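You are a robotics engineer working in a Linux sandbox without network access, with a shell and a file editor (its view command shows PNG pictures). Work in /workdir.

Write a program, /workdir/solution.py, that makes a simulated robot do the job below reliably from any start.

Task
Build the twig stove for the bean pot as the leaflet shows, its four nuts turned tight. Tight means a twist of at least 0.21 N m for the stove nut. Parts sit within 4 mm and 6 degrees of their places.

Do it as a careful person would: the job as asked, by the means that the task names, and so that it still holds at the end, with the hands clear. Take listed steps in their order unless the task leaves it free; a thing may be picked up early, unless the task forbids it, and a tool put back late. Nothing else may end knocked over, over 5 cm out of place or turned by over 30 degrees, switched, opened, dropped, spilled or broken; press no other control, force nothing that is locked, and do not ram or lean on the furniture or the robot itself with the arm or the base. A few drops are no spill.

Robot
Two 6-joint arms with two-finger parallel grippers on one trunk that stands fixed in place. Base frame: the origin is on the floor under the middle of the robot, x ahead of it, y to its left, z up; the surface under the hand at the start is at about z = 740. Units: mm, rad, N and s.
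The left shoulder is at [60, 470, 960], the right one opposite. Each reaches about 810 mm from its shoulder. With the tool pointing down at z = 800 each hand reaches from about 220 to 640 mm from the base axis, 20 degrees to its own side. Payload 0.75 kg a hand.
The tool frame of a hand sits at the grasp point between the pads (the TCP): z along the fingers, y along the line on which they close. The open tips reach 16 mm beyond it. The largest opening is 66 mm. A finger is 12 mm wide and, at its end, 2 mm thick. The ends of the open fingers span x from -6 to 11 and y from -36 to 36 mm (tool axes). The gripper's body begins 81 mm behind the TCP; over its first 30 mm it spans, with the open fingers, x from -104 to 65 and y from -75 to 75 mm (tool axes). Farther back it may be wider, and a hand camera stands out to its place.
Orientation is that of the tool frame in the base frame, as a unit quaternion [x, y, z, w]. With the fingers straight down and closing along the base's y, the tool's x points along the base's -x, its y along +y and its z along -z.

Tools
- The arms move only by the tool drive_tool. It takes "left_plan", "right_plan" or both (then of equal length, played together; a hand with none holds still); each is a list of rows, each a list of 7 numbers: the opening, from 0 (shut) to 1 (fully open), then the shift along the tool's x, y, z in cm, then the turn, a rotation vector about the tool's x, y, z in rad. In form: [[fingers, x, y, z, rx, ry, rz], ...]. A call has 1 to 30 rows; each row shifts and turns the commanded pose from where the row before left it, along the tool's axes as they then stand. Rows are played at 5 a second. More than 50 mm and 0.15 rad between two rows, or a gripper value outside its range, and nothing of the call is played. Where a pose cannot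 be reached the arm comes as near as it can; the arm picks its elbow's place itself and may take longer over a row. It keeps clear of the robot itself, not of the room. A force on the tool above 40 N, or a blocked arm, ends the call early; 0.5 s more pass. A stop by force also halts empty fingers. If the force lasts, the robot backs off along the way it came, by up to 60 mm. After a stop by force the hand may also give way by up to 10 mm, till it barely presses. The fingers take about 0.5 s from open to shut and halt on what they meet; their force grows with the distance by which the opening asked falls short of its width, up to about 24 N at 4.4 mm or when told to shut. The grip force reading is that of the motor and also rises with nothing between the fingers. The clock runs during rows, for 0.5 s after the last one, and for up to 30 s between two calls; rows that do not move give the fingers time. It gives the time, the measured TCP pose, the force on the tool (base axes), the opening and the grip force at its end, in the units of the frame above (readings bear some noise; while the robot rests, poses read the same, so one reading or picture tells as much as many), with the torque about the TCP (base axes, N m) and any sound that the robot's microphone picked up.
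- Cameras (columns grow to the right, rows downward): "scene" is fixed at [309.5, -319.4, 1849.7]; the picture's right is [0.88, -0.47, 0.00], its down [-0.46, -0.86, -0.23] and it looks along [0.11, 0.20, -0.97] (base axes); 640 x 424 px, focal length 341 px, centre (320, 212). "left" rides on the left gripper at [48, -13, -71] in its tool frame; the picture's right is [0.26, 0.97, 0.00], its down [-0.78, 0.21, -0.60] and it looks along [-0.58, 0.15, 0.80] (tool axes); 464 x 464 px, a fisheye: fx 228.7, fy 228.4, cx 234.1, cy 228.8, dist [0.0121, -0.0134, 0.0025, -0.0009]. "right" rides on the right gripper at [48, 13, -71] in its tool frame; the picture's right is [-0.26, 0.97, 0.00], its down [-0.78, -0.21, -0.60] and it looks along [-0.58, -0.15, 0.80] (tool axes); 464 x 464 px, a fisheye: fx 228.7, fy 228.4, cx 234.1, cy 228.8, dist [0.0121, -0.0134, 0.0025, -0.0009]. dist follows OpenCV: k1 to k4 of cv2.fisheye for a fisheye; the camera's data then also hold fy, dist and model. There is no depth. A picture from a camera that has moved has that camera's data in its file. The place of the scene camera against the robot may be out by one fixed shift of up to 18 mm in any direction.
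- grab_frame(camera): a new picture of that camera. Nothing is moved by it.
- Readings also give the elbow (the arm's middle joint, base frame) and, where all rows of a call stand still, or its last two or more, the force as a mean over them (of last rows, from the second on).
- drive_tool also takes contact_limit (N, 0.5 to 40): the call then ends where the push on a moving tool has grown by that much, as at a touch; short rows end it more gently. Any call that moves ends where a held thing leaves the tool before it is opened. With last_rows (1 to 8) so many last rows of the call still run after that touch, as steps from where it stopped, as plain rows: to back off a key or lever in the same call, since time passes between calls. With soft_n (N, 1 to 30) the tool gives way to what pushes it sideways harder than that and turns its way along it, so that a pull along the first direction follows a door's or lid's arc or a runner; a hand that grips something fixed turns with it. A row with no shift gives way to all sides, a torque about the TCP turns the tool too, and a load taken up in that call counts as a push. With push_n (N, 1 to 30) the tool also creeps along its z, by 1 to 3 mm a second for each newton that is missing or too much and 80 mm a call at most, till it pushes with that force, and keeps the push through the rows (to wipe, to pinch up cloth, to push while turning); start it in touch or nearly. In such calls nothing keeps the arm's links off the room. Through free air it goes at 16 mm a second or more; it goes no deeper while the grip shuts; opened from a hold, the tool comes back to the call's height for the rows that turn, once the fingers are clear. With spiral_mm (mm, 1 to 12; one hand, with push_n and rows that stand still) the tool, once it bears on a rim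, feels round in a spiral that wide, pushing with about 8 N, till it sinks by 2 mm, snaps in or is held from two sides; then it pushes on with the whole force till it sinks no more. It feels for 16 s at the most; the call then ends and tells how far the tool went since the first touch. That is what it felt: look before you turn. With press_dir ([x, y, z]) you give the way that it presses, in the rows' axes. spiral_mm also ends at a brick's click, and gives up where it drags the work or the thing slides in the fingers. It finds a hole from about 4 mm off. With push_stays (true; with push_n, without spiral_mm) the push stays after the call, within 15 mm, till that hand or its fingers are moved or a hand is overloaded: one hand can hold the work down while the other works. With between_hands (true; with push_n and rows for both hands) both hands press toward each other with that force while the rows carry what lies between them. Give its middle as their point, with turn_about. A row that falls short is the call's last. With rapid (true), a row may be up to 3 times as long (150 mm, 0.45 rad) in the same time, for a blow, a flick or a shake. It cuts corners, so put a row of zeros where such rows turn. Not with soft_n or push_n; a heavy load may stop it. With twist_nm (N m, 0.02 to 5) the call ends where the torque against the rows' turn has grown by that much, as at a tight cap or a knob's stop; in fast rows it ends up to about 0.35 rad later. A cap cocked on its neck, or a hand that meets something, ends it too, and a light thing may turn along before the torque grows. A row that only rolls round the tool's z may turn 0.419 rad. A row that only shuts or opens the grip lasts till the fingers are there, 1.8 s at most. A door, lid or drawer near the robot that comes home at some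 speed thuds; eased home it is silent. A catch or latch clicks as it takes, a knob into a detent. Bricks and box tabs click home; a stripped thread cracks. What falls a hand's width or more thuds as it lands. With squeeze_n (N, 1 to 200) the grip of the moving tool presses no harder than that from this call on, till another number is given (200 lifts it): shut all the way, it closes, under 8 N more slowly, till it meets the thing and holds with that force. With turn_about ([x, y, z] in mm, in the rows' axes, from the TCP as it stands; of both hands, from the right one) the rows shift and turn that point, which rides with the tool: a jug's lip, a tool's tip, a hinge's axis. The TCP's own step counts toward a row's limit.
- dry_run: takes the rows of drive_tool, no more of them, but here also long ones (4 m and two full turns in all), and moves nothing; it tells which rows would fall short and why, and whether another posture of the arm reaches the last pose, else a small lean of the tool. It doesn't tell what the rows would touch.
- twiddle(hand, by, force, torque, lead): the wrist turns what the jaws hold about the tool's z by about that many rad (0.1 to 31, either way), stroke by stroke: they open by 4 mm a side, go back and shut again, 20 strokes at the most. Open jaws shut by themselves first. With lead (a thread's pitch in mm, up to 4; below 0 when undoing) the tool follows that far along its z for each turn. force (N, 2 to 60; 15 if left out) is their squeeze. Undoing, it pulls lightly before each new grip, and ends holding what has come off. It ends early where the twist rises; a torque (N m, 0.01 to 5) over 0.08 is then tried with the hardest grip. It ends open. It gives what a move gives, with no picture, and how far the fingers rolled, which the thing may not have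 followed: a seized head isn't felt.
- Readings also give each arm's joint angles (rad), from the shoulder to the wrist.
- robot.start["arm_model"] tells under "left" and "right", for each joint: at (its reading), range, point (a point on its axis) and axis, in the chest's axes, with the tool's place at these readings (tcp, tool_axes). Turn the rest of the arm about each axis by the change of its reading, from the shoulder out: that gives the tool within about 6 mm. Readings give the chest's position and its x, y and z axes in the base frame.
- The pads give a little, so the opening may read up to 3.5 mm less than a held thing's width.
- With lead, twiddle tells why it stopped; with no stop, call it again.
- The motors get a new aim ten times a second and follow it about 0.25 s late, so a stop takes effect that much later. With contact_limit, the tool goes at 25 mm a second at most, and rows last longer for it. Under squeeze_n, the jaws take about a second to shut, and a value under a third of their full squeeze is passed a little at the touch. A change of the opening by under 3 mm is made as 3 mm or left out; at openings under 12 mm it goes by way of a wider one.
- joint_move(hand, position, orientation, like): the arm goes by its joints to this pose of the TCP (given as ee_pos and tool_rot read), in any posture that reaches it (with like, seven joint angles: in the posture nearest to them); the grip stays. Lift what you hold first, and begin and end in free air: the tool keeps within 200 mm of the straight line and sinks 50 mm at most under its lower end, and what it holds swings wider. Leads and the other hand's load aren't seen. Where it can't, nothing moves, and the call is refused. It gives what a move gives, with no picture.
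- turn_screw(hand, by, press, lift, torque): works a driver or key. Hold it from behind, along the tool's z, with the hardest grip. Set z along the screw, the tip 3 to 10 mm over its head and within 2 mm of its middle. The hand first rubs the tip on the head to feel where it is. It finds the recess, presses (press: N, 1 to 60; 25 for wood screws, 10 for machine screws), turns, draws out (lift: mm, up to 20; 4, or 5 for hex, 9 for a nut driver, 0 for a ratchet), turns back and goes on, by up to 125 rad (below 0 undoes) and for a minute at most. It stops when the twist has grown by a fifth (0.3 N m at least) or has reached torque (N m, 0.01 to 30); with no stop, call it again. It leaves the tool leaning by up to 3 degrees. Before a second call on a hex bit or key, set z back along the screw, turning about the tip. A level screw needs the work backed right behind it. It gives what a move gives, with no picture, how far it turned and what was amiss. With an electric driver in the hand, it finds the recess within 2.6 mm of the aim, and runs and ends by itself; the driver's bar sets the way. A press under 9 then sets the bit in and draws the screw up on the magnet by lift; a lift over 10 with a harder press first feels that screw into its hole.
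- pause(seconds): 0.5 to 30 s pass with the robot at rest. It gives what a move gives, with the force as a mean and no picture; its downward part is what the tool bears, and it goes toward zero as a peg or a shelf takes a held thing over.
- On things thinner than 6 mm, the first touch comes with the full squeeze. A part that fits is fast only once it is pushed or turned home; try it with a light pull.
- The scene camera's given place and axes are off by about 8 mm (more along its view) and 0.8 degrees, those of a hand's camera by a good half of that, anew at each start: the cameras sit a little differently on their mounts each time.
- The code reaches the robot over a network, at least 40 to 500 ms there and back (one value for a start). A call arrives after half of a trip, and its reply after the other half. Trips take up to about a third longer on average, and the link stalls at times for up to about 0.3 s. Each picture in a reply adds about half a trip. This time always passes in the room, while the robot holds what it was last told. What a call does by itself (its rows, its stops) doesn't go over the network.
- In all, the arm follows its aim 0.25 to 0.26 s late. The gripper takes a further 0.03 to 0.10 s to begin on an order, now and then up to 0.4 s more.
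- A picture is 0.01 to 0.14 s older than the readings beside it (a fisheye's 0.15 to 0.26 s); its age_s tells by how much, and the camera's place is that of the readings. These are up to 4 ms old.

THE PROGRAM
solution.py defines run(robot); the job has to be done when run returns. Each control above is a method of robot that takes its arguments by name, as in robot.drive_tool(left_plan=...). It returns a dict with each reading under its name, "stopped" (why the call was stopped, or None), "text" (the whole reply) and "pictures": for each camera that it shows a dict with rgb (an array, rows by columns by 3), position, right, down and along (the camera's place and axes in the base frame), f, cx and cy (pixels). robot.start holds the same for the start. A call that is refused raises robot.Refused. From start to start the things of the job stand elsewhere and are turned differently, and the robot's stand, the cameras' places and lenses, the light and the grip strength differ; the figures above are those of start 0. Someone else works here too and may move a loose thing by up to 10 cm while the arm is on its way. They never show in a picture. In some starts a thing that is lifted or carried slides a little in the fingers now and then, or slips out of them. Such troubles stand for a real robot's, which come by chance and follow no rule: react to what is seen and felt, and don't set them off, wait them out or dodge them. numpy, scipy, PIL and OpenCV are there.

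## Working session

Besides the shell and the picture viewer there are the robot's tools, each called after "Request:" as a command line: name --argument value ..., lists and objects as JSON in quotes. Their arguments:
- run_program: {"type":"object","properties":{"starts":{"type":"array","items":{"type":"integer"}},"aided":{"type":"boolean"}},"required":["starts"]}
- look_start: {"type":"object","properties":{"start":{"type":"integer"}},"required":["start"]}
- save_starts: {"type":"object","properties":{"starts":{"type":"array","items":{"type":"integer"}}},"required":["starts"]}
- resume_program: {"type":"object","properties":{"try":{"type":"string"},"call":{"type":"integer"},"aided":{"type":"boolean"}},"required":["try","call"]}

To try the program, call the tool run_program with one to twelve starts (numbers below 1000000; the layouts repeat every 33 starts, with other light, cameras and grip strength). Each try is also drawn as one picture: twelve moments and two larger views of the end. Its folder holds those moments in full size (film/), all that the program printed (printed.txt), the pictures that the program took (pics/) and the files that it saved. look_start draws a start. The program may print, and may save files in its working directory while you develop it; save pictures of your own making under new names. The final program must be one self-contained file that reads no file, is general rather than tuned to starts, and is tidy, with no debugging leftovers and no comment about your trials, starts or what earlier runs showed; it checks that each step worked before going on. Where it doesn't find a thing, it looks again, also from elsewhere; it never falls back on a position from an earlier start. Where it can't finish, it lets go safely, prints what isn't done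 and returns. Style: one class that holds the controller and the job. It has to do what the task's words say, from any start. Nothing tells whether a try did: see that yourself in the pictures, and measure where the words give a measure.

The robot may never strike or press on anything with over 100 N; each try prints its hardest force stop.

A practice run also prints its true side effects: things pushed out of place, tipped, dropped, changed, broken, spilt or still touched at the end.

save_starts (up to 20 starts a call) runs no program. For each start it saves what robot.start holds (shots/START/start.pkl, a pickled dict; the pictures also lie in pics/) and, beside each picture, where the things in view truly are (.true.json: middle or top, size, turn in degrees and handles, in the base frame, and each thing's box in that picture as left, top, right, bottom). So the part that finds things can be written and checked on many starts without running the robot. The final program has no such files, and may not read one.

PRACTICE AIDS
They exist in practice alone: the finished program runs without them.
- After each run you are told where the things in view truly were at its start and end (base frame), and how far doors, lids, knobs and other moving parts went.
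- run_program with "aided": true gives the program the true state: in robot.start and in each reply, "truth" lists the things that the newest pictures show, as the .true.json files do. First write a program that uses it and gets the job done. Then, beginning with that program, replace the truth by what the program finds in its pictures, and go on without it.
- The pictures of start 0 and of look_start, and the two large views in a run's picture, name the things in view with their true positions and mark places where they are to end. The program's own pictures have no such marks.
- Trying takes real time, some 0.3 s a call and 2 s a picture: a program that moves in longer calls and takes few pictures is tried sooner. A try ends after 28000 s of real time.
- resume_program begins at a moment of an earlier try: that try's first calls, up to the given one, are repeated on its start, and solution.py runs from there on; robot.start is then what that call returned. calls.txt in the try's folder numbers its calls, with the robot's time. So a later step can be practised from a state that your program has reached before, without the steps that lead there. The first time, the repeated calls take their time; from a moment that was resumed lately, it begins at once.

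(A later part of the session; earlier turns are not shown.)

```bash
sed -n 1600,2010p /workdir/solution.py
```

```text
        self.right.elbow_room = 20 - aside
        self.fixtures += [self.board, self.base, leaflet, Thing(WALL_AND_SILL, pose(Y * aside))]
        pictures = self.survey()
        self.calibrate(pictures)
        leaflet.pose = self.board.pose
        self.search([kind for kind in STEPS for _ in kind.seats], pictures, 2)

    def screens(self, picture, thing):
        """What may hide the thing in a hand camera's picture."""
        things = [*self.things(), *self.other(picture.arm).bulk(), picture.arm.load]
        return [other for other in things if other not in (thing, None) and other.shape is not TABLE_TOP]

    def locate(self, picture, thing, guess, spread, *others):
        """Matches a thing near a guess of its pose; or more widely around other guesses, if it fits clearly better."""
        screens = self.screens(picture, thing)
        match = Fit([picture], thing.shape, guess, spread, screens).best()
        score = match.share - match.demerit
        if score < 0.6 + 0.2 * self.setbacks and match.length and others:
            wide = [Fit([picture], thing.shape, each, 8 * spread, screens).best(6) for each in others]
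            better = [each for each in wide if each.share - each.demerit > score + 0.1]
            match = max((each for each in better if each.length > 0.6 * match.length), key=merit, default=match)
        return match

    def drift(self, picture, mark):
        """The match of a large thing, which shows how far the camera is from where the arm has it."""
        eye = pose(carry(inverse(mark.pose), picture.eye))
        spread = doubt((2.3, 2.3, 0.2), (0.3, 0.3, 0.45), eye) if mark is self.board else doubt(2.3, 0.45, eye)
        match = self.locate(picture, mark, mark.pose, spread, mark.pose)
        return match

    def steady(self, picture, mark):
        """The picture, with its camera's pose corrected by a large thing, if enough of that shows."""
        match = self.drift(picture, mark)
        if match.length > 500 and match.share > 0.43:
            picture.frame = mark.pose @ inverse(match.pose) @ picture.frame
        return picture

    def view(self, target, distance, shunned=(), slant=20):
        """A list with one picture of the target, by the free hand that sees it best; empty if neither does."""
        views = [(*self.viewpoint(arm, target, distance, slant * DEG, self.things(), self.things(), shunned, 830), arm)
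                 for arm in self.arms if not arm.load]
        _, tool, arm = min(views, key=lambda each: each[0])
        if tool is None:
            return []
        self.travel(arm, tool, 66)
        return [self.steady(self.look(arm), self.board)]

    def two_views(self, target, distance):
        pictures = self.view(target, distance)
        return pictures + self.view(target, distance, [picture.eye for picture in pictures], 35)

    def search(self, kinds, pictures, rounds):
        """Finds such parts in the pictures, and goes on looking where they may be till none is lacking."""
        for count in range(rounds + 1):
            search = Search(pictures, self.board, self.things())
            self.parts += search.find(kinds, max(0.54 - 0.03 * count, 0.45))
            kinds = search.wanted
            if not kinds or count == rounds:
                break
            for target in search.leads[:2] + search.blind_spots(50 + 25 * count, 2 + count):
                near = [picture.eye for picture in pictures if norm(picture.eye - target) < 280]
                pictures = pictures + self.view(target, 200, near)

    def stove(self):
        return [part for part in self.parts if part.fitted] + [self.base]

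    def shift_stove(self, change):
        for thing in self.stove():
            thing.pose = change @ thing.pose

    def off_stove(self, thing):
        return gap_at(thing.middle, [Thing(STOVE, self.base.pose)])

    def find_stove(self):
        """Measures the pose of the base and what is fitted to it anew; by the top, once that hides the base."""
        mark = next(thing for thing in self.stove() if thing.shape in (TOP, BASE))
        pictures, before = self.two_views(mark.middle, 260), mark.pose

        def fit(guess):
            screens = [Thing(thing.shape, guess @ inverse(before) @ thing.pose) if thing.fitted else thing
                       for thing in self.things(mark) if thing.kind]
            return Fit(pictures, mark.shape, guess, doubt((4, 4, 1.5), (0.6, 0.6, 2.5)), screens).best()

        stances = [turned(Z * angle * DEG) @ pose(turn=before[:3, :3]) for angle in range(-40, 41, 2)]
        places = before[:3, 3] + grid(-112, 112, -112, 112, 4)
        guesses = scan(pictures, mark.shape, stances, places, most=150)[:3] if pictures else []
        match = max(map(fit, [before] + [guess for _, guess in guesses]), key=merit)
        if match.share < 0.35:
            raise Setback("the stove was not found again")
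        self.shift_stove(match.pose @ inverse(before))

    def find_part(self, part):
        """Finds a part that may have slipped or been moved: in a seat, where it was, below there, else anywhere."""
        kind, others = part.kind, self.things(part)
        spot = np.r_[part.middle[:2], Search([], self.board, others).ground(part.middle[None]) + part.shape.middle[2]]
        pictures = self.two_views(spot, 130 + 1.5 * part.shape.radius)

        def fit(guess, shift, turn):
            return Fit(pictures, part.shape, guess, doubt(shift, turn, pose(part.shape.middle)), others).best(8)

        search = Search(pictures, self.board, others)
        matches = [resting(pictures, kind, fit(part.pose, 5, 10 if kind.small else 4), others), search.identify(kind, spot)]
        match = max((each for each in matches if search.plausible(kind, each)), key=support, default=Match(part.pose))
        seat = min(self.vacant(kind), key=lambda place: norm((place.pose - part.pose)[:2, 3]))
        seated = fit(seat.pose, 1, 0.5) if norm((seat.pose - part.pose)[:2, 3]) < 20 else Match(seat.pose)
        if seat.bears_out(seated) and support(seated) > 0.6 * support(match):
            part.pose = right_way_up(pictures, kind, seat.pose, others) if kind is NUTS else seat.pose
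        elif match.share > 0.5:
            part.pose = right_way_up(pictures, kind, match.pose, others)
        else:
            self.parts.remove(part)
            self.search([kind], pictures, 5)

    # ---- planning

    @staticmethod
    def effort(arm, tools, opening, lift, things):
        """How awkward each of these poses of the tool is, with the way up from it; infinite if it can't be had.

        Poses that leave the fingertips too little room are raised a little, in place.
        """
        leeway = np.min([arm.leeway(arm.solve(raised(tools, height))) for height in (0, lift)], 0)
        balls = Hand(opening).balls(arm.sign)
        margins = np.outer(np.minimum(0.06 * (17 - balls[:, 2]), 7), (0, 0, 0, 1))
        gaps = np.full(len(tools), -10.0)
        reached = (leeway > -0.01) & (tools[:, 2, 2] < -0.25)
        gaps[reached] = clearance(tools[reached], balls + margins, things, 8.0)
        rises = np.where(gaps > -3.5, np.clip(2 - gaps, 0, 4.5), 0)
        tools[:, 2, 3] += rises
        gaps[rises > 0] = clearance(tools[rises > 0], balls + margins, things, 8.0)
        able = gaps > -6
        cramped = able & (gaps < 0.3)
        able[cramped] = clearance(tools[cramped], balls + 0.35 * margins, things, 8.0) > -1
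        efforts = (40 * np.maximum(0.25 - leeway, 0) ** 2 + (10 - 100 * leeway) * (leeway < 0.07)
                   + 0.03 * (8 - gaps) ** 2 + 3 * cramped + 0.2 * rises + 2 * (1 + tools[:, 2, 2]) + 8 * tools[:, 2, 1] ** 2)
        return np.where(able, efforts, np.inf)

    def grip_efforts(self, part, frame, gape, lift, shunned, for_good=False):
        """The efforts and the tool's poses for the part at this pose, by arm, fold and grip.

        Unless it is to stay there for good, the shoulder has to be strong enough to lift it.
        """
        kind, things = part.kind, self.things(part) + list(shunned)
        tools = np.array([kind.squared(frame) @ kind.folds[:, None] @ kind.grips] * 2)
        efforts = np.zeros(tools.shape[:3])
        for (side, arm), width in itertools.product(enumerate(self.arms), np.unique(kind.widths)):
            chosen = np.broadcast_to(kind.widths == width, efforts.shape[1:])
            some = tools[side, chosen]
            overload = np.maximum(arm.overload(arm.solve(some), kind.weight, frame[:3, 3]) + 0.07, 0)
            efforts[side, chosen] = (self.effort(arm, some, min(width + 2 * gape, 66), lift, things)
                                     + (10 if for_good else 600) * overload ** 2)
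            tools[side, chosen] = some
        return efforts + kind.strains, tools

    def taking(self, part, *shunned):
        """The efforts and the tool's poses for taking the part from where it is."""
        return self.grip_efforts(part, part.pose, part.kind.gape, self.depth(part) + 15, shunned)

    def prising(self, part, skew):
        """The efforts and the tool's poses for pinching a slab askew and raising it till it lies along the fingers.

        On the way, the fingers are taken to overlap, so that nothing else can be between them.
        """
        efforts, tools = self.grip_efforts(part, part.pose @ skew.seeming(), part.kind.gape + skew.extra() / 2, 28, ())
        for share in (0, 0.5, 1):
            efforts += self.grip_efforts(part, part.pose @ skew.seeming(share), -4, 40, ())[0] / 3
        heights = (inverse(skew.quarter) @ part.kind.folds[:, None] @ part.kind.grips @ pose(PINCH))[..., 2, 3]
        return np.where(heights > skew.corner[2] - 18, efforts + 10 * skew.angle ** 2, np.inf), tools

    def putting(self, part, place, *shunned):
        """The efforts of putting the part there, by arm and grip."""
        frame, lift = raised(place.pose, place.fall), place.entry + 10 - place.fall
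        return self.grip_efforts(part, frame, 5, lift, shunned, place.host is not self.board)[0].min(1)

    def depth(self, part):
        """How far the part has to be lifted to be clear of what is around it."""
        heights = np.arange(5, 125, 5)
        gaps = clearance(poses(np.outer(heights, Z), np.eye(3)) @ part.pose, part.shape.balls, self.things(part))
        return heights[np.argmax(gaps > 4.5)]

    def seats(self, kind):
        host = next(part for part in self.parts if part.kind is TOPS) if kind in (NUTS, RESTS) else self.base
        return [Place(host, frame, kind.entry, kind.fall, 0.0) for frame in kind.seats]

    def vacant(self, kind):
        fitted = [part for part in self.parts if part.kind is kind and part.fitted]
        return [seat for seat in self.seats(kind) if not any(map(seat.has, fitted))]

    def loose(self, *kinds):
        return [part for part in self.parts if part.kind in kinds and not part.fitted]

    def holder(self, part):
        return next((arm for arm in self.arms if arm.load is part), None)

    def free_spots(self, part, things):
        """Some poses on the board, in its frame, with room for the part and the fingers."""
        spots = grid(-260, 160, -424, 424, 4)
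        places = carry(self.board.pose, spots)
        empty = clearance(poses(places, np.eye(3)), np.array([(0, 0, 6, 0.0), (0, 0, 15, 0)]), things, 5.0) > 3
        borne = (np.abs(spots[:, :2]) + (44 if part.kind is GRATES else 24) <= BOARD.bounds[1, :2]).all(1)
        around, found = grid(-120, 120, -120, 120, 4), []
        for poise in part.kind.poises:
            local = carry(inverse(poise), around + carry(poise, part.shape.middle))
            needed = norm(local - np.clip(local, *part.shape.bounds)) < (16 if part.kind.small else 8)
            free = borne & (cv2.erode(np.uint8(empty).reshape(106, -1), np.uint8(needed).reshape(61, 61)).ravel() > 0)
            handy = [(250, 90, TABLE), (250, -90, TABLE), (400, -200, TABLE), (380, 200, TABLE), part.middle]
            chosen = {norm(places[free] - point).argmin() for point in handy if free.any()}
            found += [pose(spots[free][index]) @ poise for index in chosen]
        return found

    def parkings(self, part, *shunned):
        """The places where the part can be left for the other hand, or for another grip."""
        kind, things = part.kind, self.things(part) + list(shunned)
        slots = self.seats(kind) + self.seats(FRONTS) * (kind is WALLS) if kind is self.step is not NUTS else []
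        racks = kind.racks + [rack @ inverse(quarter) for rack in WALLS.racks + FRONTS.racks
                              for quarter in quarters(WALL)[1:] if kind in SHEETS and part.pose[2, 2] < 0.98]
        places = ([Place(self.board, rack, 0 if kind in (PANS, GRATES, TOPS) else 18) for rack in racks]
                  + [Place(slot.host, slot.frame, kind.entry, kind.fall) for slot in slots]
                  + [Place(self.board, spot) for spot in self.free_spots(part, things)])
        others = [thing.middle for thing in things if thing.kind in (kind, *SHEETS)]
        return [place for place in places
                if not place.has(part) and clearance(place.pose[None], part.shape.balls, things)[0] > -2
                and all(norm((other - carry(place.pose, part.shape.middle)) * [1, 1, 0.5]) > 12 for other in others)]

    def relays(self, part, seat):
        """The seat and the parking places, with the effort of the rest of the way from each."""
        places = [seat] + self.parkings(part)
        efforts = np.array([self.putting(part, place).ravel() for place in places])
        links = (efforts[:, None] + efforts).min(2) + RELAY_EFFORT
        onward = np.array([place.onward for place in places])
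        for _ in range(3):
            onward = np.minimum(onward, (links + onward).min(1))
        for place, effort in zip(places, onward):
            place.onward = effort
        return places

    def next_pair(self, parts, seats):
        """The part to fit next and its seat, of like parts that are shared out among the seats at the least effort.

        The easiest goes first, unless another would be hemmed in later on.
        """
        for part, seat in itertools.product(parts, seats):
            if seat.has(part):
                return part, seat

        def joined(take, put):
            return min((take + put).min(), min(take.min(), 15) + min(put.min(), 15) + RELAY_EFFORT)

        def rank(pair):
            seat, part = seats[pair[0]], parts[pair[1]]
            others = [Thing(part.shape, other.pose) for other in seats if other is not seat]
            later = joined(self.taking(part, *others)[0].min(1), self.putting(part, seat, *others))
            return part is not self.in_work, 3 * efforts[pair] - 2 * later

        takes = [self.taking(part)[0].min(1) for part in parts]
        puts = [self.putting(parts[0], seat) for seat in seats]
        efforts = np.array([[joined(take, put) for take in takes] for put in puts])
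        row, column = min(zip(*linear_sum_assignment(efforts)), key=rank)
        return parts[column], seats[row]

    def first_move(self, part, places):
        """The effort, the arm, its pose, and its grip's width and skew for the best way by one of these places.

        A slab that has fallen over may be pinched askew, and any edge of a brick will do as its top.
        """
        kind, ways, options = part.kind, [(part.pose, None)], []
        onward = np.min([self.putting(part, place) + place.onward for place in places], 0)[:, None]
        onward += self.setbacks * self.random.random(onward.shape)
        if kind in SLABS and abs(part.pose[2, 1]) > 0.1:
            angles = -np.sign(part.pose[2, 1]) * np.arange(0, 61, 10) * DEG
            ways = [(part.pose @ quarter, Skew(BRICK, pose(), angle)) if kind is BRICKS
                    else (part.pose, Skew(part.shape, quarter, angle))
                    for quarter in quarters(part.shape) for angle in angles]
        for part.pose, skew in ways:
            efforts, tools = self.prising(part, skew) if skew else self.taking(part)
            best = side, _, grip = np.unravel_index((efforts + onward).argmin(), efforts.shape)
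            options.append((part.pose, (efforts + onward)[best], self.arms[side], tools[best], kind.widths[grip], skew))
        part.pose, *plan = min(options, key=lambda option: option[1])
        return plan

    # ---- taking and putting

    def find_again(self, arm, part):
        """Measures the pose of a loose part anew from close by.

        Sheets show edge on and are easily mistaken. The grate also fits when it is out by one bar.
        """
        picture = self.look(arm)
        if part.kind in SHEETS:
            match = self.locate(picture, part, part.pose, doubt((3, 2, 2.5), (1.5, 0.5, 1)))
        else:
            turn = (0.3, 0.3, 5) if part.kind is BARS else (1.5, 1.5, 5) if part.kind.small else (1, 1, 2)
            spread = doubt((4, 4, 2), turn, inverse(part.pose) @ pose(part.middle))
            match = self.locate(picture, part, part.pose, spread, part.pose)
            if part.kind is GRATES:
                match = max((self.locate(picture, part, match.pose @ pose(Y * bars * BAR_PITCH), spread / 4)
                             for bars in (-1, 1, 0)), key=merit)
        if match.share < 0.46 - 0.01 * self.setbacks:
            raise Setback(f"the {part.kind.name} is not where it was")
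        part.pose = right_way_up([picture], NUTS, match.pose, self.things(part)) if part.kind is NUTS else match.pose

    def check_hold(self, arm, picture, turn=5):
        """Measures how the hand holds its load, unless it is hidden; it may slide and turn (degrees) between the pads."""
        part, pinch = arm.load, arm.grip @ pose(PINCH)
        loose, edge_on = part.kind is TOPS, part.kind in SHEETS and picture.arm is arm
        slips = [to_change(pose(-PINCH) @ arm.hold @ pinch) * [1, 0, 1, loose, 1, loose]]
        slips += [slips[0] - np.r_[depth * Z, 0 * Z] for depth in (12, 25, 40) if depth < part.shape.middle[2]]
        slips += [np.r_[0 * Y, angle * DEG * Y] for angle in (-40, -20, 0, 20, 40) if self.setbacks]
        guesses = [arm.tool @ pose(PINCH) @ from_change(slip) @ inverse(pinch) for slip in slips]
        shift = 0.7 if edge_on else (2.5, 0.4, 2.5) if picture.arm is arm else 3
        spread = doubt(shift, (4, 5, 3) if loose else (0.7, turn, 0.7), pinch)
        match = self.locate(picture, part, guesses[0], spread, *guesses * (self.setbacks > 0 or not edge_on))
        if part.kind.small:
            unmoved = self.locate(picture, part, part.pose, spread / 16)
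            match = unmoved if unmoved.share - unmoved.demerit > match.share - match.demerit - 0.05 else match
        if match.length < 100:
            return
        if match.share < 0.3:
            raise Setback(f"the {part.kind.name} does not sit in the hand as it did")
        part.pose, arm.hold = match.pose, inverse(arm.tool) @ match.pose

    def check_way_up(self, arm, picture):
        """Checks that the sheet or nut in this hand is not the other way up than it is taken to be."""
        part = arm.load
        seen = right_way_up([picture], part.kind, part.pose, self.screens(picture, part))
        if seen is not part.pose:
            part.pose, arm.hold, arm.grip = seen, inverse(arm.tool) @ seen, inverse(seen) @ part.pose @ arm.grip
            raise Setback(f"the {part.kind.name} is upside down")

    def sight(self, picture, place):
        """The pose of the place as the picture shows it, by its host or, if that is hidden, by the board."""
        for mark in (place.host, self.board):
            match = self.drift(picture, mark)
            if match.length > 300 and match.share > 0.4:
                return match.pose @ inverse(mark.pose) @ place.pose
            if match.length > 300 and mark is not self.board:
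                raise Setback("the stove is not where it was")
        return place.pose

    def inspect(self, arm, part, place):
        """Checks that the part is in its place; gives the place's pose as the arm sees it, and the part's offset."""
        picture, play = self.look(arm), 3.5 * (part.kind is NUTS)
        frame = self.sight(picture, place)
        spread = doubt((1.5, 1.5, 1.5 + play / 2), 3 if part.kind.small else 0.5, pose(part.shape.middle))
        match = Fit([picture], part.shape, frame @ pose(play * Z), spread, self.screens(picture, part)).best()
        if not place.bears_out(match):
            raise Setback(f"the {part.kind.name} is not where it was put")
        return frame, carry(inverse(frame), match.pose[:3, 3])

    def grasp(self, arm, tool, width, name, extra=0.0):
        """Comes down to this pose of the tool, and shuts the fingers on a thing of this width, or up to `extra` more."""
        self.settle(arm, backed(tool, 20), PINCH, (2.5, 2.5, 5))
        self.settle(arm, tool, PINCH, (1.5, 1.5, 2))
        self.set_fingers(arm, 0)
        if not -3.5 < arm.width - width < 2.5 + extra or arm.width < 0.6:
            raise Setback(f"the fingers did not get the {name}")

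    def prise(self, arm, part, skew):
        """Raises a slab that is pinched askew about its foot, till it lies along the fingers."""
        grip = inverse(part.pose @ skew.seeming()) @ arm.tool
        tools = [part.pose @ skew.seeming(share) @ grip for share in np.linspace(0, 1, 7)]
        self.play(arm, self.pace(arm, arm.solve(pose(arm.trim) @ tools), 5), rest=1)
        part.pose = part.pose @ skew.rise(1)

    def take(self, arm, part, tool, width, skew):
        """Grips the part at this pose of the tool and lifts it clear."""
        grip, extra = inverse(part.pose) @ tool, skew.extra() if skew else 0
        self.travel(arm, backed(tool, 33 if part.kind in SLABS else 28), min(width + extra + 2 * part.kind.gape, 66))
        self.find_again(arm, part)
        if far_apart(tool, part.pose @ grip):
            raise Setback(f"the {part.kind.name} has moved")
        self.grasp(arm, part.pose @ grip, width, part.kind.name, 1.5 * extra)
        if skew:
            self.prise(arm, part, skew)
            grip = inverse(skew.rise(1)) @ skew.seeming(1) @ inverse(skew.seeming()) @ grip
        arm.load, arm.grip, arm.hold = part, grip, inverse(arm.tool) @ part.pose
        self.slide(arm, raised(arm.tool, self.depth(part) + 12), 6, rest=1)
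        picture = self.look(arm)
        self.check_hold(arm, picture)
        if part.kind is NUTS:
            self.check_way_up(arm, picture)

    def watch(self, arm, place):
        """Takes the other hand to where it sees the face of a sheet that this one is about to lower into its place."""
        watcher, target = self.other(arm), place.over(place.pose, place.entry)[:3, 3]
        bulk = [Thing(thing.shape, raised(thing.pose, rise)) for thing in arm.bulk() for rise in (40, -40, -120)]
        cost, tool = self.viewpoint(watcher, target, 230, 45 * DEG, arm.bulk()[:3], self.things() + bulk, [], 930,
                                    place.pose[:3, 1])
        if cost < 6:
            self.swing(watcher, watcher.target)
            self.fly(watcher, tool, 66)

    def aim(self, arm, place, fold, turn=2):
        """The tool's pose that has the load in its place, by a fresh look. A troublesome load is laid aside by feel."""
        if not self.other(arm).parked:
            picture = self.steady(self.look(self.other(arm)), place.host)
            self.check_hold(arm, picture, turn)
            self.check_way_up(arm, picture)
            return place.pose @ fold @ inverse(arm.hold)
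        picture = self.look(arm)
        if place.entry or self.setbacks < 3:
            self.check_hold(arm, picture, turn)
        return self.sight(picture, place) @ fold @ inverse(arm.hold)

    @staticmethod
    def astray(arm, place, tool):
        """How far the load's foot is above its place, at the most, and how far it is beside it."""
        (x0, y0, z0), (x1, y1, _) = arm.load.shape.bounds
        foot = carry(arm.hold, [(0, 0, 0)] if arm.load.kind.round else list(itertools.product((x0, x1), (y0, y1), [z0])))
        misses = carry(arm.tool, foot) - carry(tool, foot)
        return (misses @ place.up).max(), norm(np.cross(misses, place.up)).max()
```

```bash
sed -n 2010,2400p /workdir/solution.py
```

```text
        return (misses @ place.up).max(), norm(np.cross(misses, place.up)).max()

    def lower(self, arm, place, tool, start, end, radius=4):
        """Lowers the load from one height over its place to another; if it meets something, rubs it round on that."""
        def offset():
            return carry(arm.tool, arm.hold[:3, 3]) - carry(tool, arm.hold[:3, 3])

        for wanted in np.arange(start - 3, end - 9, -3):
            self.slide(arm, place.over(tool, wanted))
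            height = offset() @ place.up
            if height < end + 1.5:
                return
            if height < wanted + 6:
                arm.trim = np.clip(arm.trim + 0.5 * (height * place.up - offset()), -9, 9)
                continue
            if place.entry:
                self.rub(arm, place.over(tool, height - 6), radius)
            if not end + 1.5 < offset() @ place.up < height - 3.5:
                return

    def rub(self, arm, tool, radius):
        """Moves round this pose of the tool in a spiral."""
        shares = np.linspace(0, 1, round(3.5 * radius ** 1.5))
        spiral = np.interp(shares, (0, 0.75, 1), (1, radius, 0)) * np.exp(1.75j * np.pi * radius * shares)
        shifts = np.c_[spiral.real, spiral.imag, 0 * shares] + arm.trim
        self.play(arm, [arm.solve(arm.leaned(pose(shift) @ tool)) for shift in shifts], rest=1)

    def insert(self, arm, place, fold):
        """Brings the load down into its place: first a little way in, and if it got there, all the way."""
        planned, entered = inverse(arm.hold), 0.9 * place.entry - 2
        tool = self.aim(arm, place, fold, 5)
        for attempt in range(5):
            if far_apart(planned, inverse(arm.hold)):
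                raise Setback(f"the {arm.load.kind.name} has slid in the fingers")
            self.settle(arm, place.over(tool, place.entry + 8), arm.hold[:3, 3], (1.2, 1.2, 4))
            tool = self.aim(arm, place, fold, 5 if attempt else 2)
            self.lower(arm, place, tool, place.entry + 8, max(entered - 6 - place.entry / 25, place.fall),
                       4 + min(attempt, 3) * arm.load.kind.small)
            tool = self.aim(arm, place, fold)
            height, aside = self.astray(arm, place, tool)
            if place.fall + 2.5 < height < entered and aside < (5.5 + attempt / 2 if arm.load.kind in SHEETS else 9):
                self.slide(arm, place.over(tool, min(place.fall + 9, height)), 5)
                self.lower(arm, place, tool, min(place.fall + 9, height), place.fall)
                tool = self.aim(arm, place, fold)
                height, aside = self.astray(arm, place, tool)
            if height < place.fall + (4 + place.entry / 25 if place.entry else 11) and aside < 9:
                return
        raise Setback(f"the {arm.load.kind.name} does not go into its place")

    def withdraw(self, arm):
        height = arm.tool_at(arm.target)[2, 3]
        if height < 1020:
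            self.play(arm, self.pace(arm, arm.rise(arm.target, height + 38), 8), rest=1)

    def let_go(self, arm):
        """Opens the fingers a little, if they are shut, and draws them up; if their backs are wedged, they narrow first."""
        arm.load = None
        if not arm.opening:
            self.set_fingers(arm, min(max(arm.width + 11, 14), 66))
        if arm.width < arm.opening - 3:
            self.set_fingers(arm, max(arm.width - 3.2, 5))
        self.withdraw(arm)

    def best_place(self, arm, places):
        """The best of these places, and the load's fold there; it is let go higher if the fingers lack room."""
        folds, least, best = arm.load.kind.folds, np.inf, None
        for extra, place in itertools.product((0, 4, 8, 16, 30, 45), places):
            onward = min(place.onward, 60) + 1.5 * extra
            most = max(place.entry / 2 - place.fall, 0) if place.entry else 8 + 5 * min(self.setbacks, 5)
            if onward < least and extra <= most:
                place = Place(place.host, place.frame, place.entry, place.fall + extra)
                tools = place.over(place.pose, place.fall) @ folds @ inverse(arm.hold)
                efforts = self.effort(arm, tools, min(arm.width + 10, 66), place.entry + 10 - place.fall, self.things())
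                if efforts.min() + onward < least:
                    least, best = efforts.min() + onward, (place, folds[efforts.argmin()])
        if not best:
            raise Setback(f"the {arm.load.kind.name} can't be put down as it is held")
        return best

    def put(self, arm, places):
        """Puts the load in the best of these places, and checks that it stays there."""
        part, (place, fold) = arm.load, self.best_place(arm, places)
        self.travel(arm, place.over(place.pose, place.entry + 14) @ fold @ inverse(arm.hold))
        if part.kind in SHEETS and place.host is self.base:
            self.watch(arm, place)
        self.insert(arm, place, fold)
        self.let_go(arm)
        part.pose = place.pose
        if place.host is not self.board:
            self.inspect(arm, part, place)
        elif self.setbacks and part.kind.small:
            self.find_part(part)
        else:
            self.find_again(arm, part)
        if part not in self.parts:
            raise Setback(f"the {part.kind.name} did not stay where it was put")

    def move(self, part, places):
        """Takes the part, unless a hand has it already, and puts it in the best of these places."""
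        self.in_work, arm = part, self.holder(part)
        if arm is None:
            effort, arm, *grip = self.first_move(part, places)
            if np.isinf(effort):
                raise Setback(f"no hand can take the {part.kind.name} to its place")
            self.take(arm, part, *grip)
        self.put(arm, places)

    def nudge(self, part, point, way):
        """Pushes at the part with shut fingers, from this point on by this way."""
        starts = (pose(point) @ spins(24)[:, None] @ [leaning(tilt) for tilt in range(-40, 41, 10)]).reshape(-1, 4, 4)
        efforts = np.array([self.effort(arm, starts.copy(), 0, 40, self.things(part))
                            + self.effort(arm, pose(way) @ starts, 0, 40, self.things(part)) for arm in self.arms])
        side, best = np.unravel_index(efforts.argmin(), efforts.shape)
        if np.isinf(efforts.min()):
            raise Setback(f"no hand can push the {part.kind.name}")
        arm, tool = self.arms[side], starts[best]
        self.travel(arm, raised(tool, 30), 0)
        self.settle(arm, tool, PINCH, (3, 3, 2))
        self.settle(arm, pose(way) @ tool, PINCH, (3, 3, 3), stride=4)
        self.withdraw(arm)

    # ---- turning the nuts

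    def stroke(self, seat):
        """The arm and the tool's poses for the best clockwise stroke about the stud of this seat."""
        options = []
        for arm, grip in itertools.product(self.arms, NUTS.grips[NUTS.grips[:, 2, 2] < -0.6]):
            tools = seat.over(seat.pose, 2) @ spins(36)[::-1] @ grip
            efforts = self.effort(arm, tools.copy(), 42, 25, self.things(*self.loose(NUTS)))
            for count in (4, 6, 8, 10, 12, 15, 20, 29):
                arcs = (np.arange(36)[:, None] + np.arange(count)) % 36
                arc = arcs[efforts[arcs].max(1).argmin()]
                options.append((efforts[arc].max() + 3 * (1 + grip[2, 2]) + 15 / count, arm, tools[arc]))
        effort, arm, tools = min(options, key=lambda option: option[0])
        if np.isinf(effort):
            raise Setback("no hand can turn the nut")
        return arm, tools

    def roll(self, arm, tools, opening, stride, **options):
        """Sets the fingers and takes the tool through these poses; tells whether a limit of twist ended that."""
        arm.opening = opening
        path = self.pace(arm, [arm.target, *arm.solve(pose(arm.trim) @ tools)], stride)
        stopped = self.play(arm, [arm.target, *path], **options)
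        if not opening and not 20 < arm.width < 31:
            raise Setback("the fingers did not get the nut on its stud")
        return stopped

    def wrench(self, arm, tools):
        """Turns on in small steps, till the fingers have slipped over a corner of the nut if that is fast.

        Gives the greatest twist beyond that of the wrist's own friction.
        """
        steps, twists = between(tools[0], tools[3], np.linspace(0, 1.5, 10)), []
        self.roll(arm, steps[:2], 42, 30, rest=3)
        idle = max(arm.twist, 0)
        for step in steps[2:, None]:
            self.roll(arm, step, 0, 30, rest=2)
            twists.append(arm.twist - idle)
        return max(twists)

    def tighten(self, nut, seat):
        """Turns the nut down in quick strokes till it bites, and then wrenches it tight."""
        arm, tools = self.stroke(seat)
        self.travel(arm, seat.over(tools[0], 25), 42)
        frame, offset = self.inspect(arm, nut, seat)
        tools = frame @ pose(offset * [1, 1, 0]) @ inverse(seat.pose) @ tools
        self.settle(arm, tools[0], PINCH, (2, 2, 2))
        down = offset[2] < 1.5
        for _ in range(int(36 * (max(offset[2], 0) + 1.5) / (len(tools) - 1)) + 8):
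            if down:
                twist, done = self.wrench(arm, tools), 3
                if twist > TIGHT + 0.04 - 0.02 * min(self.setbacks, 6):
                    self.let_go(arm)
                    if self.inspect(arm, nut, seat)[1][2] > 3 + self.setbacks / 4:
                        raise Setback("the nut binds before it is down")
                    if twist < TIGHT:
                        print(f"Not sure to be tight: the fingers slip on a nut at {twist:.2f} N m.")
                    return
                down = twist > 0.6 * TIGHT
            else:
                down = self.roll(arm, tools, 0, 105, rapid=True, twist_nm=TIGHT + 0.04)
                done = norm(arm.solve(tools) - arm.joints).argmin()
                if down:
                    self.swing(arm, arm.target)
            self.roll(arm, tools[done::-1], 42, 125, rapid=True)
            miss = carry(tools[0], PINCH) - carry(arm.tool, PINCH)
            arm.trim = np.clip(arm.trim + 0.3 * miss, -9, 9)
        raise Setback("the nut does not get tight")

    # ---- getting the base within reach

    def dragged(self, pinch, step, count):
        """The base's poses while this point of it is dragged by so many steps; it swerves like a trailer."""
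        frames = [self.base.pose]
        for _ in range(count):
            point, centre = carry(frames[-1], [pinch, -18 * X]) * [1, 1, 0]
            swerve = np.cross(point - centre, step) / (98 ** 2 + norm(point - centre) ** 2)
            frames.append(pose(point + step) @ turned(swerve) @ pose(-point) @ frames[-1])
        return np.array(frames[1:])

    def remoteness(self, frame):
        """By how much a base at this pose is too far ahead, and too far for the left arm to carry the top there."""
        return np.maximum([max(frame[0, 3] - 445, (frame @ BARS.seats[0])[0, 3] - 430),
                           norm((frame[:3, 3] - self.left.shoulder)[:2]) - 648], 0)

    def haul(self):
        """The best way to drag the base within reach: its poses on the way, the arm, the tool's pose, its shift,
        and the grip's width. None if there is little to gain."""
        things = self.things(*self.stove(), *self.loose(NUTS, RESTS, BARS))
        options = []
        for (holds, width), angle in itertools.product(BASE_GRIPS, range(80, 181, 10)):
            step = 10 * rotation(Z * angle * DEG)[:, 0]
            frames = self.dragged(carry(holds[0], PINCH), step, 18)
            borne = carry_all(inverse(self.board.pose) @ frames, FEET)[..., 0].min(1) > BOARD.bounds[0, 0] + 5
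            able = np.cumprod(borne & (clearance(frames, BASE.balls, things) > 6))
            for count in np.flatnonzero(able) + 1:
                gain = (self.remoteness(self.base.pose) - self.remoteness(frames[count - 1])) @ (1, 3)
                swerve = norm(rotation_vector(frames[count - 1] @ inverse(self.base.pose)))
                if gain > 25:
                    options.append((count + 20 * swerve - gain, frames[:count], holds, count * step, width))
        for _, frames, holds, way, width in sorted(options, key=lambda option: option[0])[:150]:
            tools = np.array([self.base.pose @ holds] * 2)
            efforts = np.array([self.effort(arm, pose(way) @ some, width + 18, 28, things)
                                + self.effort(arm, some, width + 18, 28, things + self.stove())
                                + 25 * (1 - np.abs(some[:, :3, 1] @ unit(way)))
                                + np.abs(np.cross(some[:, :3, 3] - arm.shoulder, unit(way))[:, 2]) / 100
                                for arm, some in zip(self.arms, tools)])
            side, grip = np.unravel_index(efforts.argmin(), efforts.shape)
            if efforts.min() < 14:
                return frames, self.arms[side], tools[side, grip], way, width
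        return None

    def set_aside(self, part, *shunned):
        """Puts the part clear of the shunned things; best upright, and off the middle, where parts change hands."""
        places = self.parkings(part, *shunned)
        for place in places:
            place.onward = (self.putting(part, place, *shunned).min() + 3 * (1 - place.pose[2, 2])
                            + 3 * (abs(place.pose[1, 3]) < 165))
        self.move(part, places)

    def make_room(self, frames):
        """Sets aside the small parts that the base would run into on its way, or that the stove would hem in."""
        sweep = [Thing(STOVE, frame) for frame in frames[::-3]]
        for part in self.loose(NUTS, RESTS, BARS):
            gap = clearance(part.pose[None], part.shape.balls, sweep, 100.0)[0]
            if (self.holder(part) or gap < 14 * (len(frames) > 1)
                    or gap < 100 and self.taking(part, sweep[0])[0].min() > self.taking(part)[0].min() + 3):
                self.set_aside(part, *sweep)

    def drag(self, arm, tool, way, width):
        """Takes the base at this pose of the tool, and shifts the tool by this way."""
        self.in_work, grip = self.base, inverse(self.base.pose) @ tool
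        self.travel(arm, raised(tool, 28), width + 18)
        self.grasp(arm, self.sight(self.look(arm), Place(self.base, grip)), width, "base")
        start, gone = arm.tool, np.zeros(3)
        strain = 0.09 * np.sign(arm.solve(pose(way) @ start) - arm.joints) * np.eye(6)[0]
        self.play(arm, self.pace(arm, [arm.target, arm.target + strain], 12))
        for share in np.minimum(np.arange(13, norm(way) + 50, 13) / norm(way), 1):
            goal = arm.solve(pose(share * way) @ start) + arm.target - arm.joints
            self.play(arm, self.pace(arm, [arm.target, np.clip(goal, arm.joints - 0.16, arm.joints + 0.16)], 8))
            step = (arm.tool - start)[:3, 3] * [1, 1, 0] - gone
            self.shift_stove(self.dragged(carry(grip, PINCH), step, 1)[0] @ inverse(self.base.pose))
            gone += step
            if (way - gone) @ unit(way) < 4:
                break
        self.play(arm, self.pace(arm, [arm.target, arm.joints], 12))
        self.let_go(arm)
        self.find_stove()
        self.in_work = None

    def arrange(self):
        """Gets the base within reach, and clears the room around it.

        Where the ash pan or the grate would bar its way, the base stays until they are in it.
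        """
        for _ in range(3):
            frames, *pull = self.haul() or [[self.base.pose]]
            if self.step is PANS and self.remoteness(frames[-1])[1] > 15:
                return
            self.make_room(frames)
            if not pull:
                return
            self.drag(*pull)

    # ---- the job

    def fit_next(self):
        """Fits one more part of the present step."""
        kind = self.step
        if not self.loose(kind):
            self.search([kind] * len(self.vacant(kind)), [], 4)
        if not self.loose(kind):
            raise Setback(f"no {kind.name} was found")
        if not (self.in_work in self.loose(kind) and self.holder(self.in_work)):
            self.in_work, self.seat = self.next_pair(self.loose(kind), self.vacant(kind))
        part, seat = self.in_work, self.seat
        for _ in range(4):
            if not seat.has(part):
                direct = not self.holder(part) and self.first_move(part, [seat])[0] < 1.5 * RELAY_EFFORT
                self.move(part, [seat] if direct else self.relays(part, seat))
        if not seat.has(part):
            raise Setback(f"the {kind.name} gets no nearer to its place")
        if kind is NUTS:
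            self.tighten(part, seat)
        part.pose, part.fitted, self.in_work = seat.pose, True, None

    def right_bricks(self):
        """Looks into the stove before it is closed, and pushes back a brick that has come to lean inward."""
        pictures = [self.steady(picture, self.base) for picture in self.view(carry(self.base.pose, 90 * Z), 190, (), 8)]
        for brick in [part for part in self.parts if part.kind is BRICKS]:
            outward = unit((brick.pose - self.base.pose)[:3, 3] * [1, 1, 0])
            tipped = brick.pose @ turned(18 * DEG * np.cross(outward, Z) @ brick.pose[:3, :3])
            plumb, askew = (Fit(pictures, BRICK, guess, doubt(1.5, (2, 0.5, 0.5)), self.things(brick)).best()
                            for guess in (brick.pose, tipped))
            if askew.share > max(plumb.share + 0.08, 0.6) and askew.pose[:3, 2] @ outward < -0.15:
                self.nudge(brick, carry(self.base.pose, 102 * Z), 35 * outward)
                raise Setback("a fire brick leaned inward")

    def recover(self):
        """Gets the hands free after a setback, and looks where the work is now."""
        for arm in self.arms:
            if not arm.parked:
                self.play(arm, self.pace(arm, [arm.target, arm.joints], 12), rest=2)
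                seats = self.seats(self.step) if arm.load and arm.load.kind is self.step else []
                if arm.load and arm.width > 0.6 and not any(seat.guides(arm.load) for seat in seats):
                    self.withdraw(arm)
                else:
                    self.let_go(arm)
                self.swing(arm, arm.target)
        work = self.in_work
        if work and self.off_stove(work) < 60:
            self.find_stove()
        if work in self.parts and not self.holder(work):
            self.find_part(work)

    def persist(self, action, tries):
        """Does a piece of the job, afresh after each setback; tells whether it came off."""
        for self.setbacks in range(tries):
            try:
                if self.setbacks:
                    self.recover()
                action()
                return True
            except (Setback, self.robot.Refused, ValueError, LookupError) as setback:
                print(f"Setback: {setback}")
        return False

    def finish(self):
        """Puts down what a hand may still hold, and takes both hands clear."""
        self.in_work = None
        for arm in self.arms:
            if arm.load and not self.setbacks:
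                self.put(arm, [Place(place.host, place.frame, place.entry, place.fall, 0.0)
                               for place in self.parkings(arm.load)])
            elif arm.load:
                tools = np.array([raised(arm.tool, -drop) for drop in range(0, 400, 2)])
                self.slide(arm, tools[np.argmax(clearance(tools, arm.balls(), self.things()) < 2)], 6)
                self.let_go(arm)
            self.park(arm)

    def build(self):
        """Does the whole job, and prints how it ended."""
        undone = [kind for kind in STEPS for _ in kind.seats]
        if self.persist(self.get_bearings, 3):
            undone = self.assemble(undone)
        self.persist(self.finish, 4)
        print(f"Not fitted: {', '.join(kind.name for kind in undone)}." if undone else "The stove is built.")

    def assemble(self, kinds):
        """Fits such parts in turn, till one fails; gives the kinds of those that are left."""
        for index, self.step in enumerate(kinds):
            if self.step in (PANS, BRICKS) and len(self.vacant(BRICKS)) == 3:
                if not self.persist(self.arrange, 8):
                    self.persist(self.recover, 2)
                    self.persist(self.finish, 3)
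            if self.step is TOPS and not self.persist(self.right_bricks, 5):
                print("Not sure to be upright: a fire brick.")
            if not self.persist(self.fit_next, 14):
                return kinds[index:]
        return []


def run(robot):
    StoveBuilder(robot).build()
```

```bash
cd /workdir/dev; cp -r src old/src_067; awk 'length>120 {print FILENAME": "FNR": "$0}' src/*.py | grep -v '#DEV$'; grep -n "misses" src/*.py dv.py | head -20; grep -n -A8 "def drift" src/h_find.py; grep -n -A32 "def tighten" src/i_handle.py
```

```text
src/c_parts.py: 198: BASE_HOLDS = [(at(-113.2, 21 * side, 28), 18, 18) for side in SIDES] + [(at(70.7, 10 * side, 27, 90), 2, 2.5) for side in SIDES]
src/d_vision.py: 86:             maps[Trace(self, thing.shape, thing.pose, [other for other in things if other is not thing], 3000).cells] = 1
src/d_vision.py: 103:         """A map: 1 on this kind's paint, but for that of the known parts; -1 off it, where nothing known may hide it."""
src/d_wsearch.py: 135:         return np.concatenate([[0]] + [picture.explained(near, 5)[Trace(picture, kind.shape, match.pose, near, 200).cells]
src/d_wsearch.py: 139:         """Whether enough of the matched part shows, in two pictures from near by, and it lies where nothing else does."""
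src/d_wsearch.py: 183:                     if kind in group and not self.accept(kind, match, least if kind.small else min(least, 0.48)) and kind in self.wanted:
src/e_arm.py: 166:         tools = np.array([pivot @ turned(axis * angle * DEG) @ inverse(pivot) @ tool for angle in np.linspace(0, 5, 21)])
src/g_robot.py: 53:             hand=arm.side, position=tool[:3, 3].tolist(), orientation=Rotation.from_matrix(tool[:3, :3]).as_quat().tolist(),
src/g_robot.py: 85:         lengths = np.r_[0, np.cumsum(np.max([shifts, 350 * turns, 200 * np.abs(np.diff(fine, axis=0)).max(1)], 0) + 1e-9)]
src/g_robot.py: 115:         """The legs up, across and down of the lowest clear way to these joint readings; it may bend toward the robot."""
src/g_robot.py: 225:                 _, tool = self.viewpoint(arm, target, 255, 15 * DEG, [], self.things(), [each.eye for each in taken], 940)
src/h_find.py: 101:         matches = [resting(pictures, kind, fit(part.pose, 5, 10 if kind.small else 4), others), search.identify(kind, spot)]
src/h_plan.py: 22:                    + 0.03 * (8 - gaps) ** 2 + 3 * cramped + 0.2 * rises + 2 * (1 + tools[:, 2, 2]) + 8 * tools[:, 2, 1] ** 2)
src/i_handle.py: 24:         """Measures how the hand holds its load, unless it is hidden; it may slide and turn (degrees) between the pads."""
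src/i_handle.py: 75:         """Comes down to this pose of the tool, and shuts the fingers on a thing of this width, or up to `extra` more."""
src/i_handle.py: 137:         foot = carry(arm.hold, [(0, 0, 0)] if arm.load.kind.round else list(itertools.product((x0, x1), (y0, y1), [z0])))
src/i_handle.py: 199:         """Opens the fingers a little, if they are shut, and draws them up; if their backs are wedged, they narrow first."""
src/d_vision.py:283:            misses = places - (motion @ change)[:, None]
src/d_vision.py:284:            likely = worth * np.exp(-0.5 * (misses / width) ** 2)
src/d_vision.py:287:            pull = motion.T @ (weights * misses).sum(1) - self.firmness @ (before + change)
src/e_arm.py:70:    `trim` shifts the tool's goals by as much as it still misses them.
src/f_calib.py:43:        self.misses = []
src/f_calib.py:47:            self.misses.append(miss @ weight @ miss)
src/f_calib.py:48:            if len(self.misses) < len(self.sightings):
src/f_calib.py:49:                weight /= 1 + (self.misses[-1] / 25) ** 2
src/g_robot.py:251:        self.say('calibrated', len(calibration.misses), np.sort(calibration.misses)[-3:].astype(int)) #DEV
src/i_handle.py:138:        misses = carry(arm.tool, foot) - carry(tool, foot)
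src/i_handle.py:139:        return (misses @ place.up).max(), norm(np.cross(misses, place.up)).max()
20:    def drift(self, picture, mark):
21-        """The match of a large thing, which shows how far the camera is from where the arm has it."""
22-        eye = pose(carry(inverse(mark.pose), picture.eye))
23-        spread = doubt((2.3, 2.3, 0.2), (0.3, 0.3, 0.45), eye) if mark is self.board else doubt(2.3, 0.45, eye)
24-        match = self.locate(picture, mark, mark.pose, spread, mark.pose)
25-        self.note('drift', match.share, match.length, match.surprise, show(inverse(mark.pose) @ match.pose)) #DEV
26-        return match
27-
28-    def steady(self, picture, mark):
312:    def tighten(self, nut, seat):
313-        """Turns the nut down in quick strokes till it bites, and then wrenches it tight."""
314-        arm, tools = self.stroke(seat)
315-        self.travel(arm, seat.over(tools[0], 25), 42)
316-        frame, offset = self.inspect(arm, nut, seat)
317-        tools = frame @ pose(offset * [1, 1, 0]) @ inverse(seat.pose) @ tools
318-        self.settle(arm, tools[0], PINCH, (2, 2, 2))
319-        down = offset[2] < 1.5
320-        for _ in range(int(36 * (max(offset[2], 0) + 1.5) / (len(tools) - 1)) + 8):
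321-            if down:
322-                twist, done = self.wrench(arm, tools), 3
323-                if twist > TIGHT + 0.04 - 0.02 * min(self.setbacks, 6):
324-                    self.let_go(arm)
325-                    if self.inspect(arm, nut, seat)[1][2] > 3 + self.setbacks / 4:
326-                        raise Setback("the nut binds before it is down")
327-                    if twist < TIGHT:
328-                        print(f"Not sure to be tight: the fingers slip on a nut at {twist:.2f} N m.")
329-                    return
330-                down = twist > 0.6 * TIGHT
331-            else:
332-                down = self.roll(arm, tools, 0, 105, rapid=True, twist_nm=TIGHT + 0.04)
333-                done = norm(arm.solve(tools) - arm.joints).argmin()
334-                self.note('stroked', down, done, arm.width, arm.twist) #DEV
335-                if down:
336-                    self.swing(arm, arm.target)
337-            self.roll(arm, tools[done::-1], 42, 125, rapid=True)
338-            miss = carry(tools[0], PINCH) - carry(arm.tool, PINCH)
339-            self.note('    back', miss) #DEV
340-            arm.trim = np.clip(arm.trim + 0.3 * miss, -9, 9)
341-        raise Setback("the nut does not get tight")
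```

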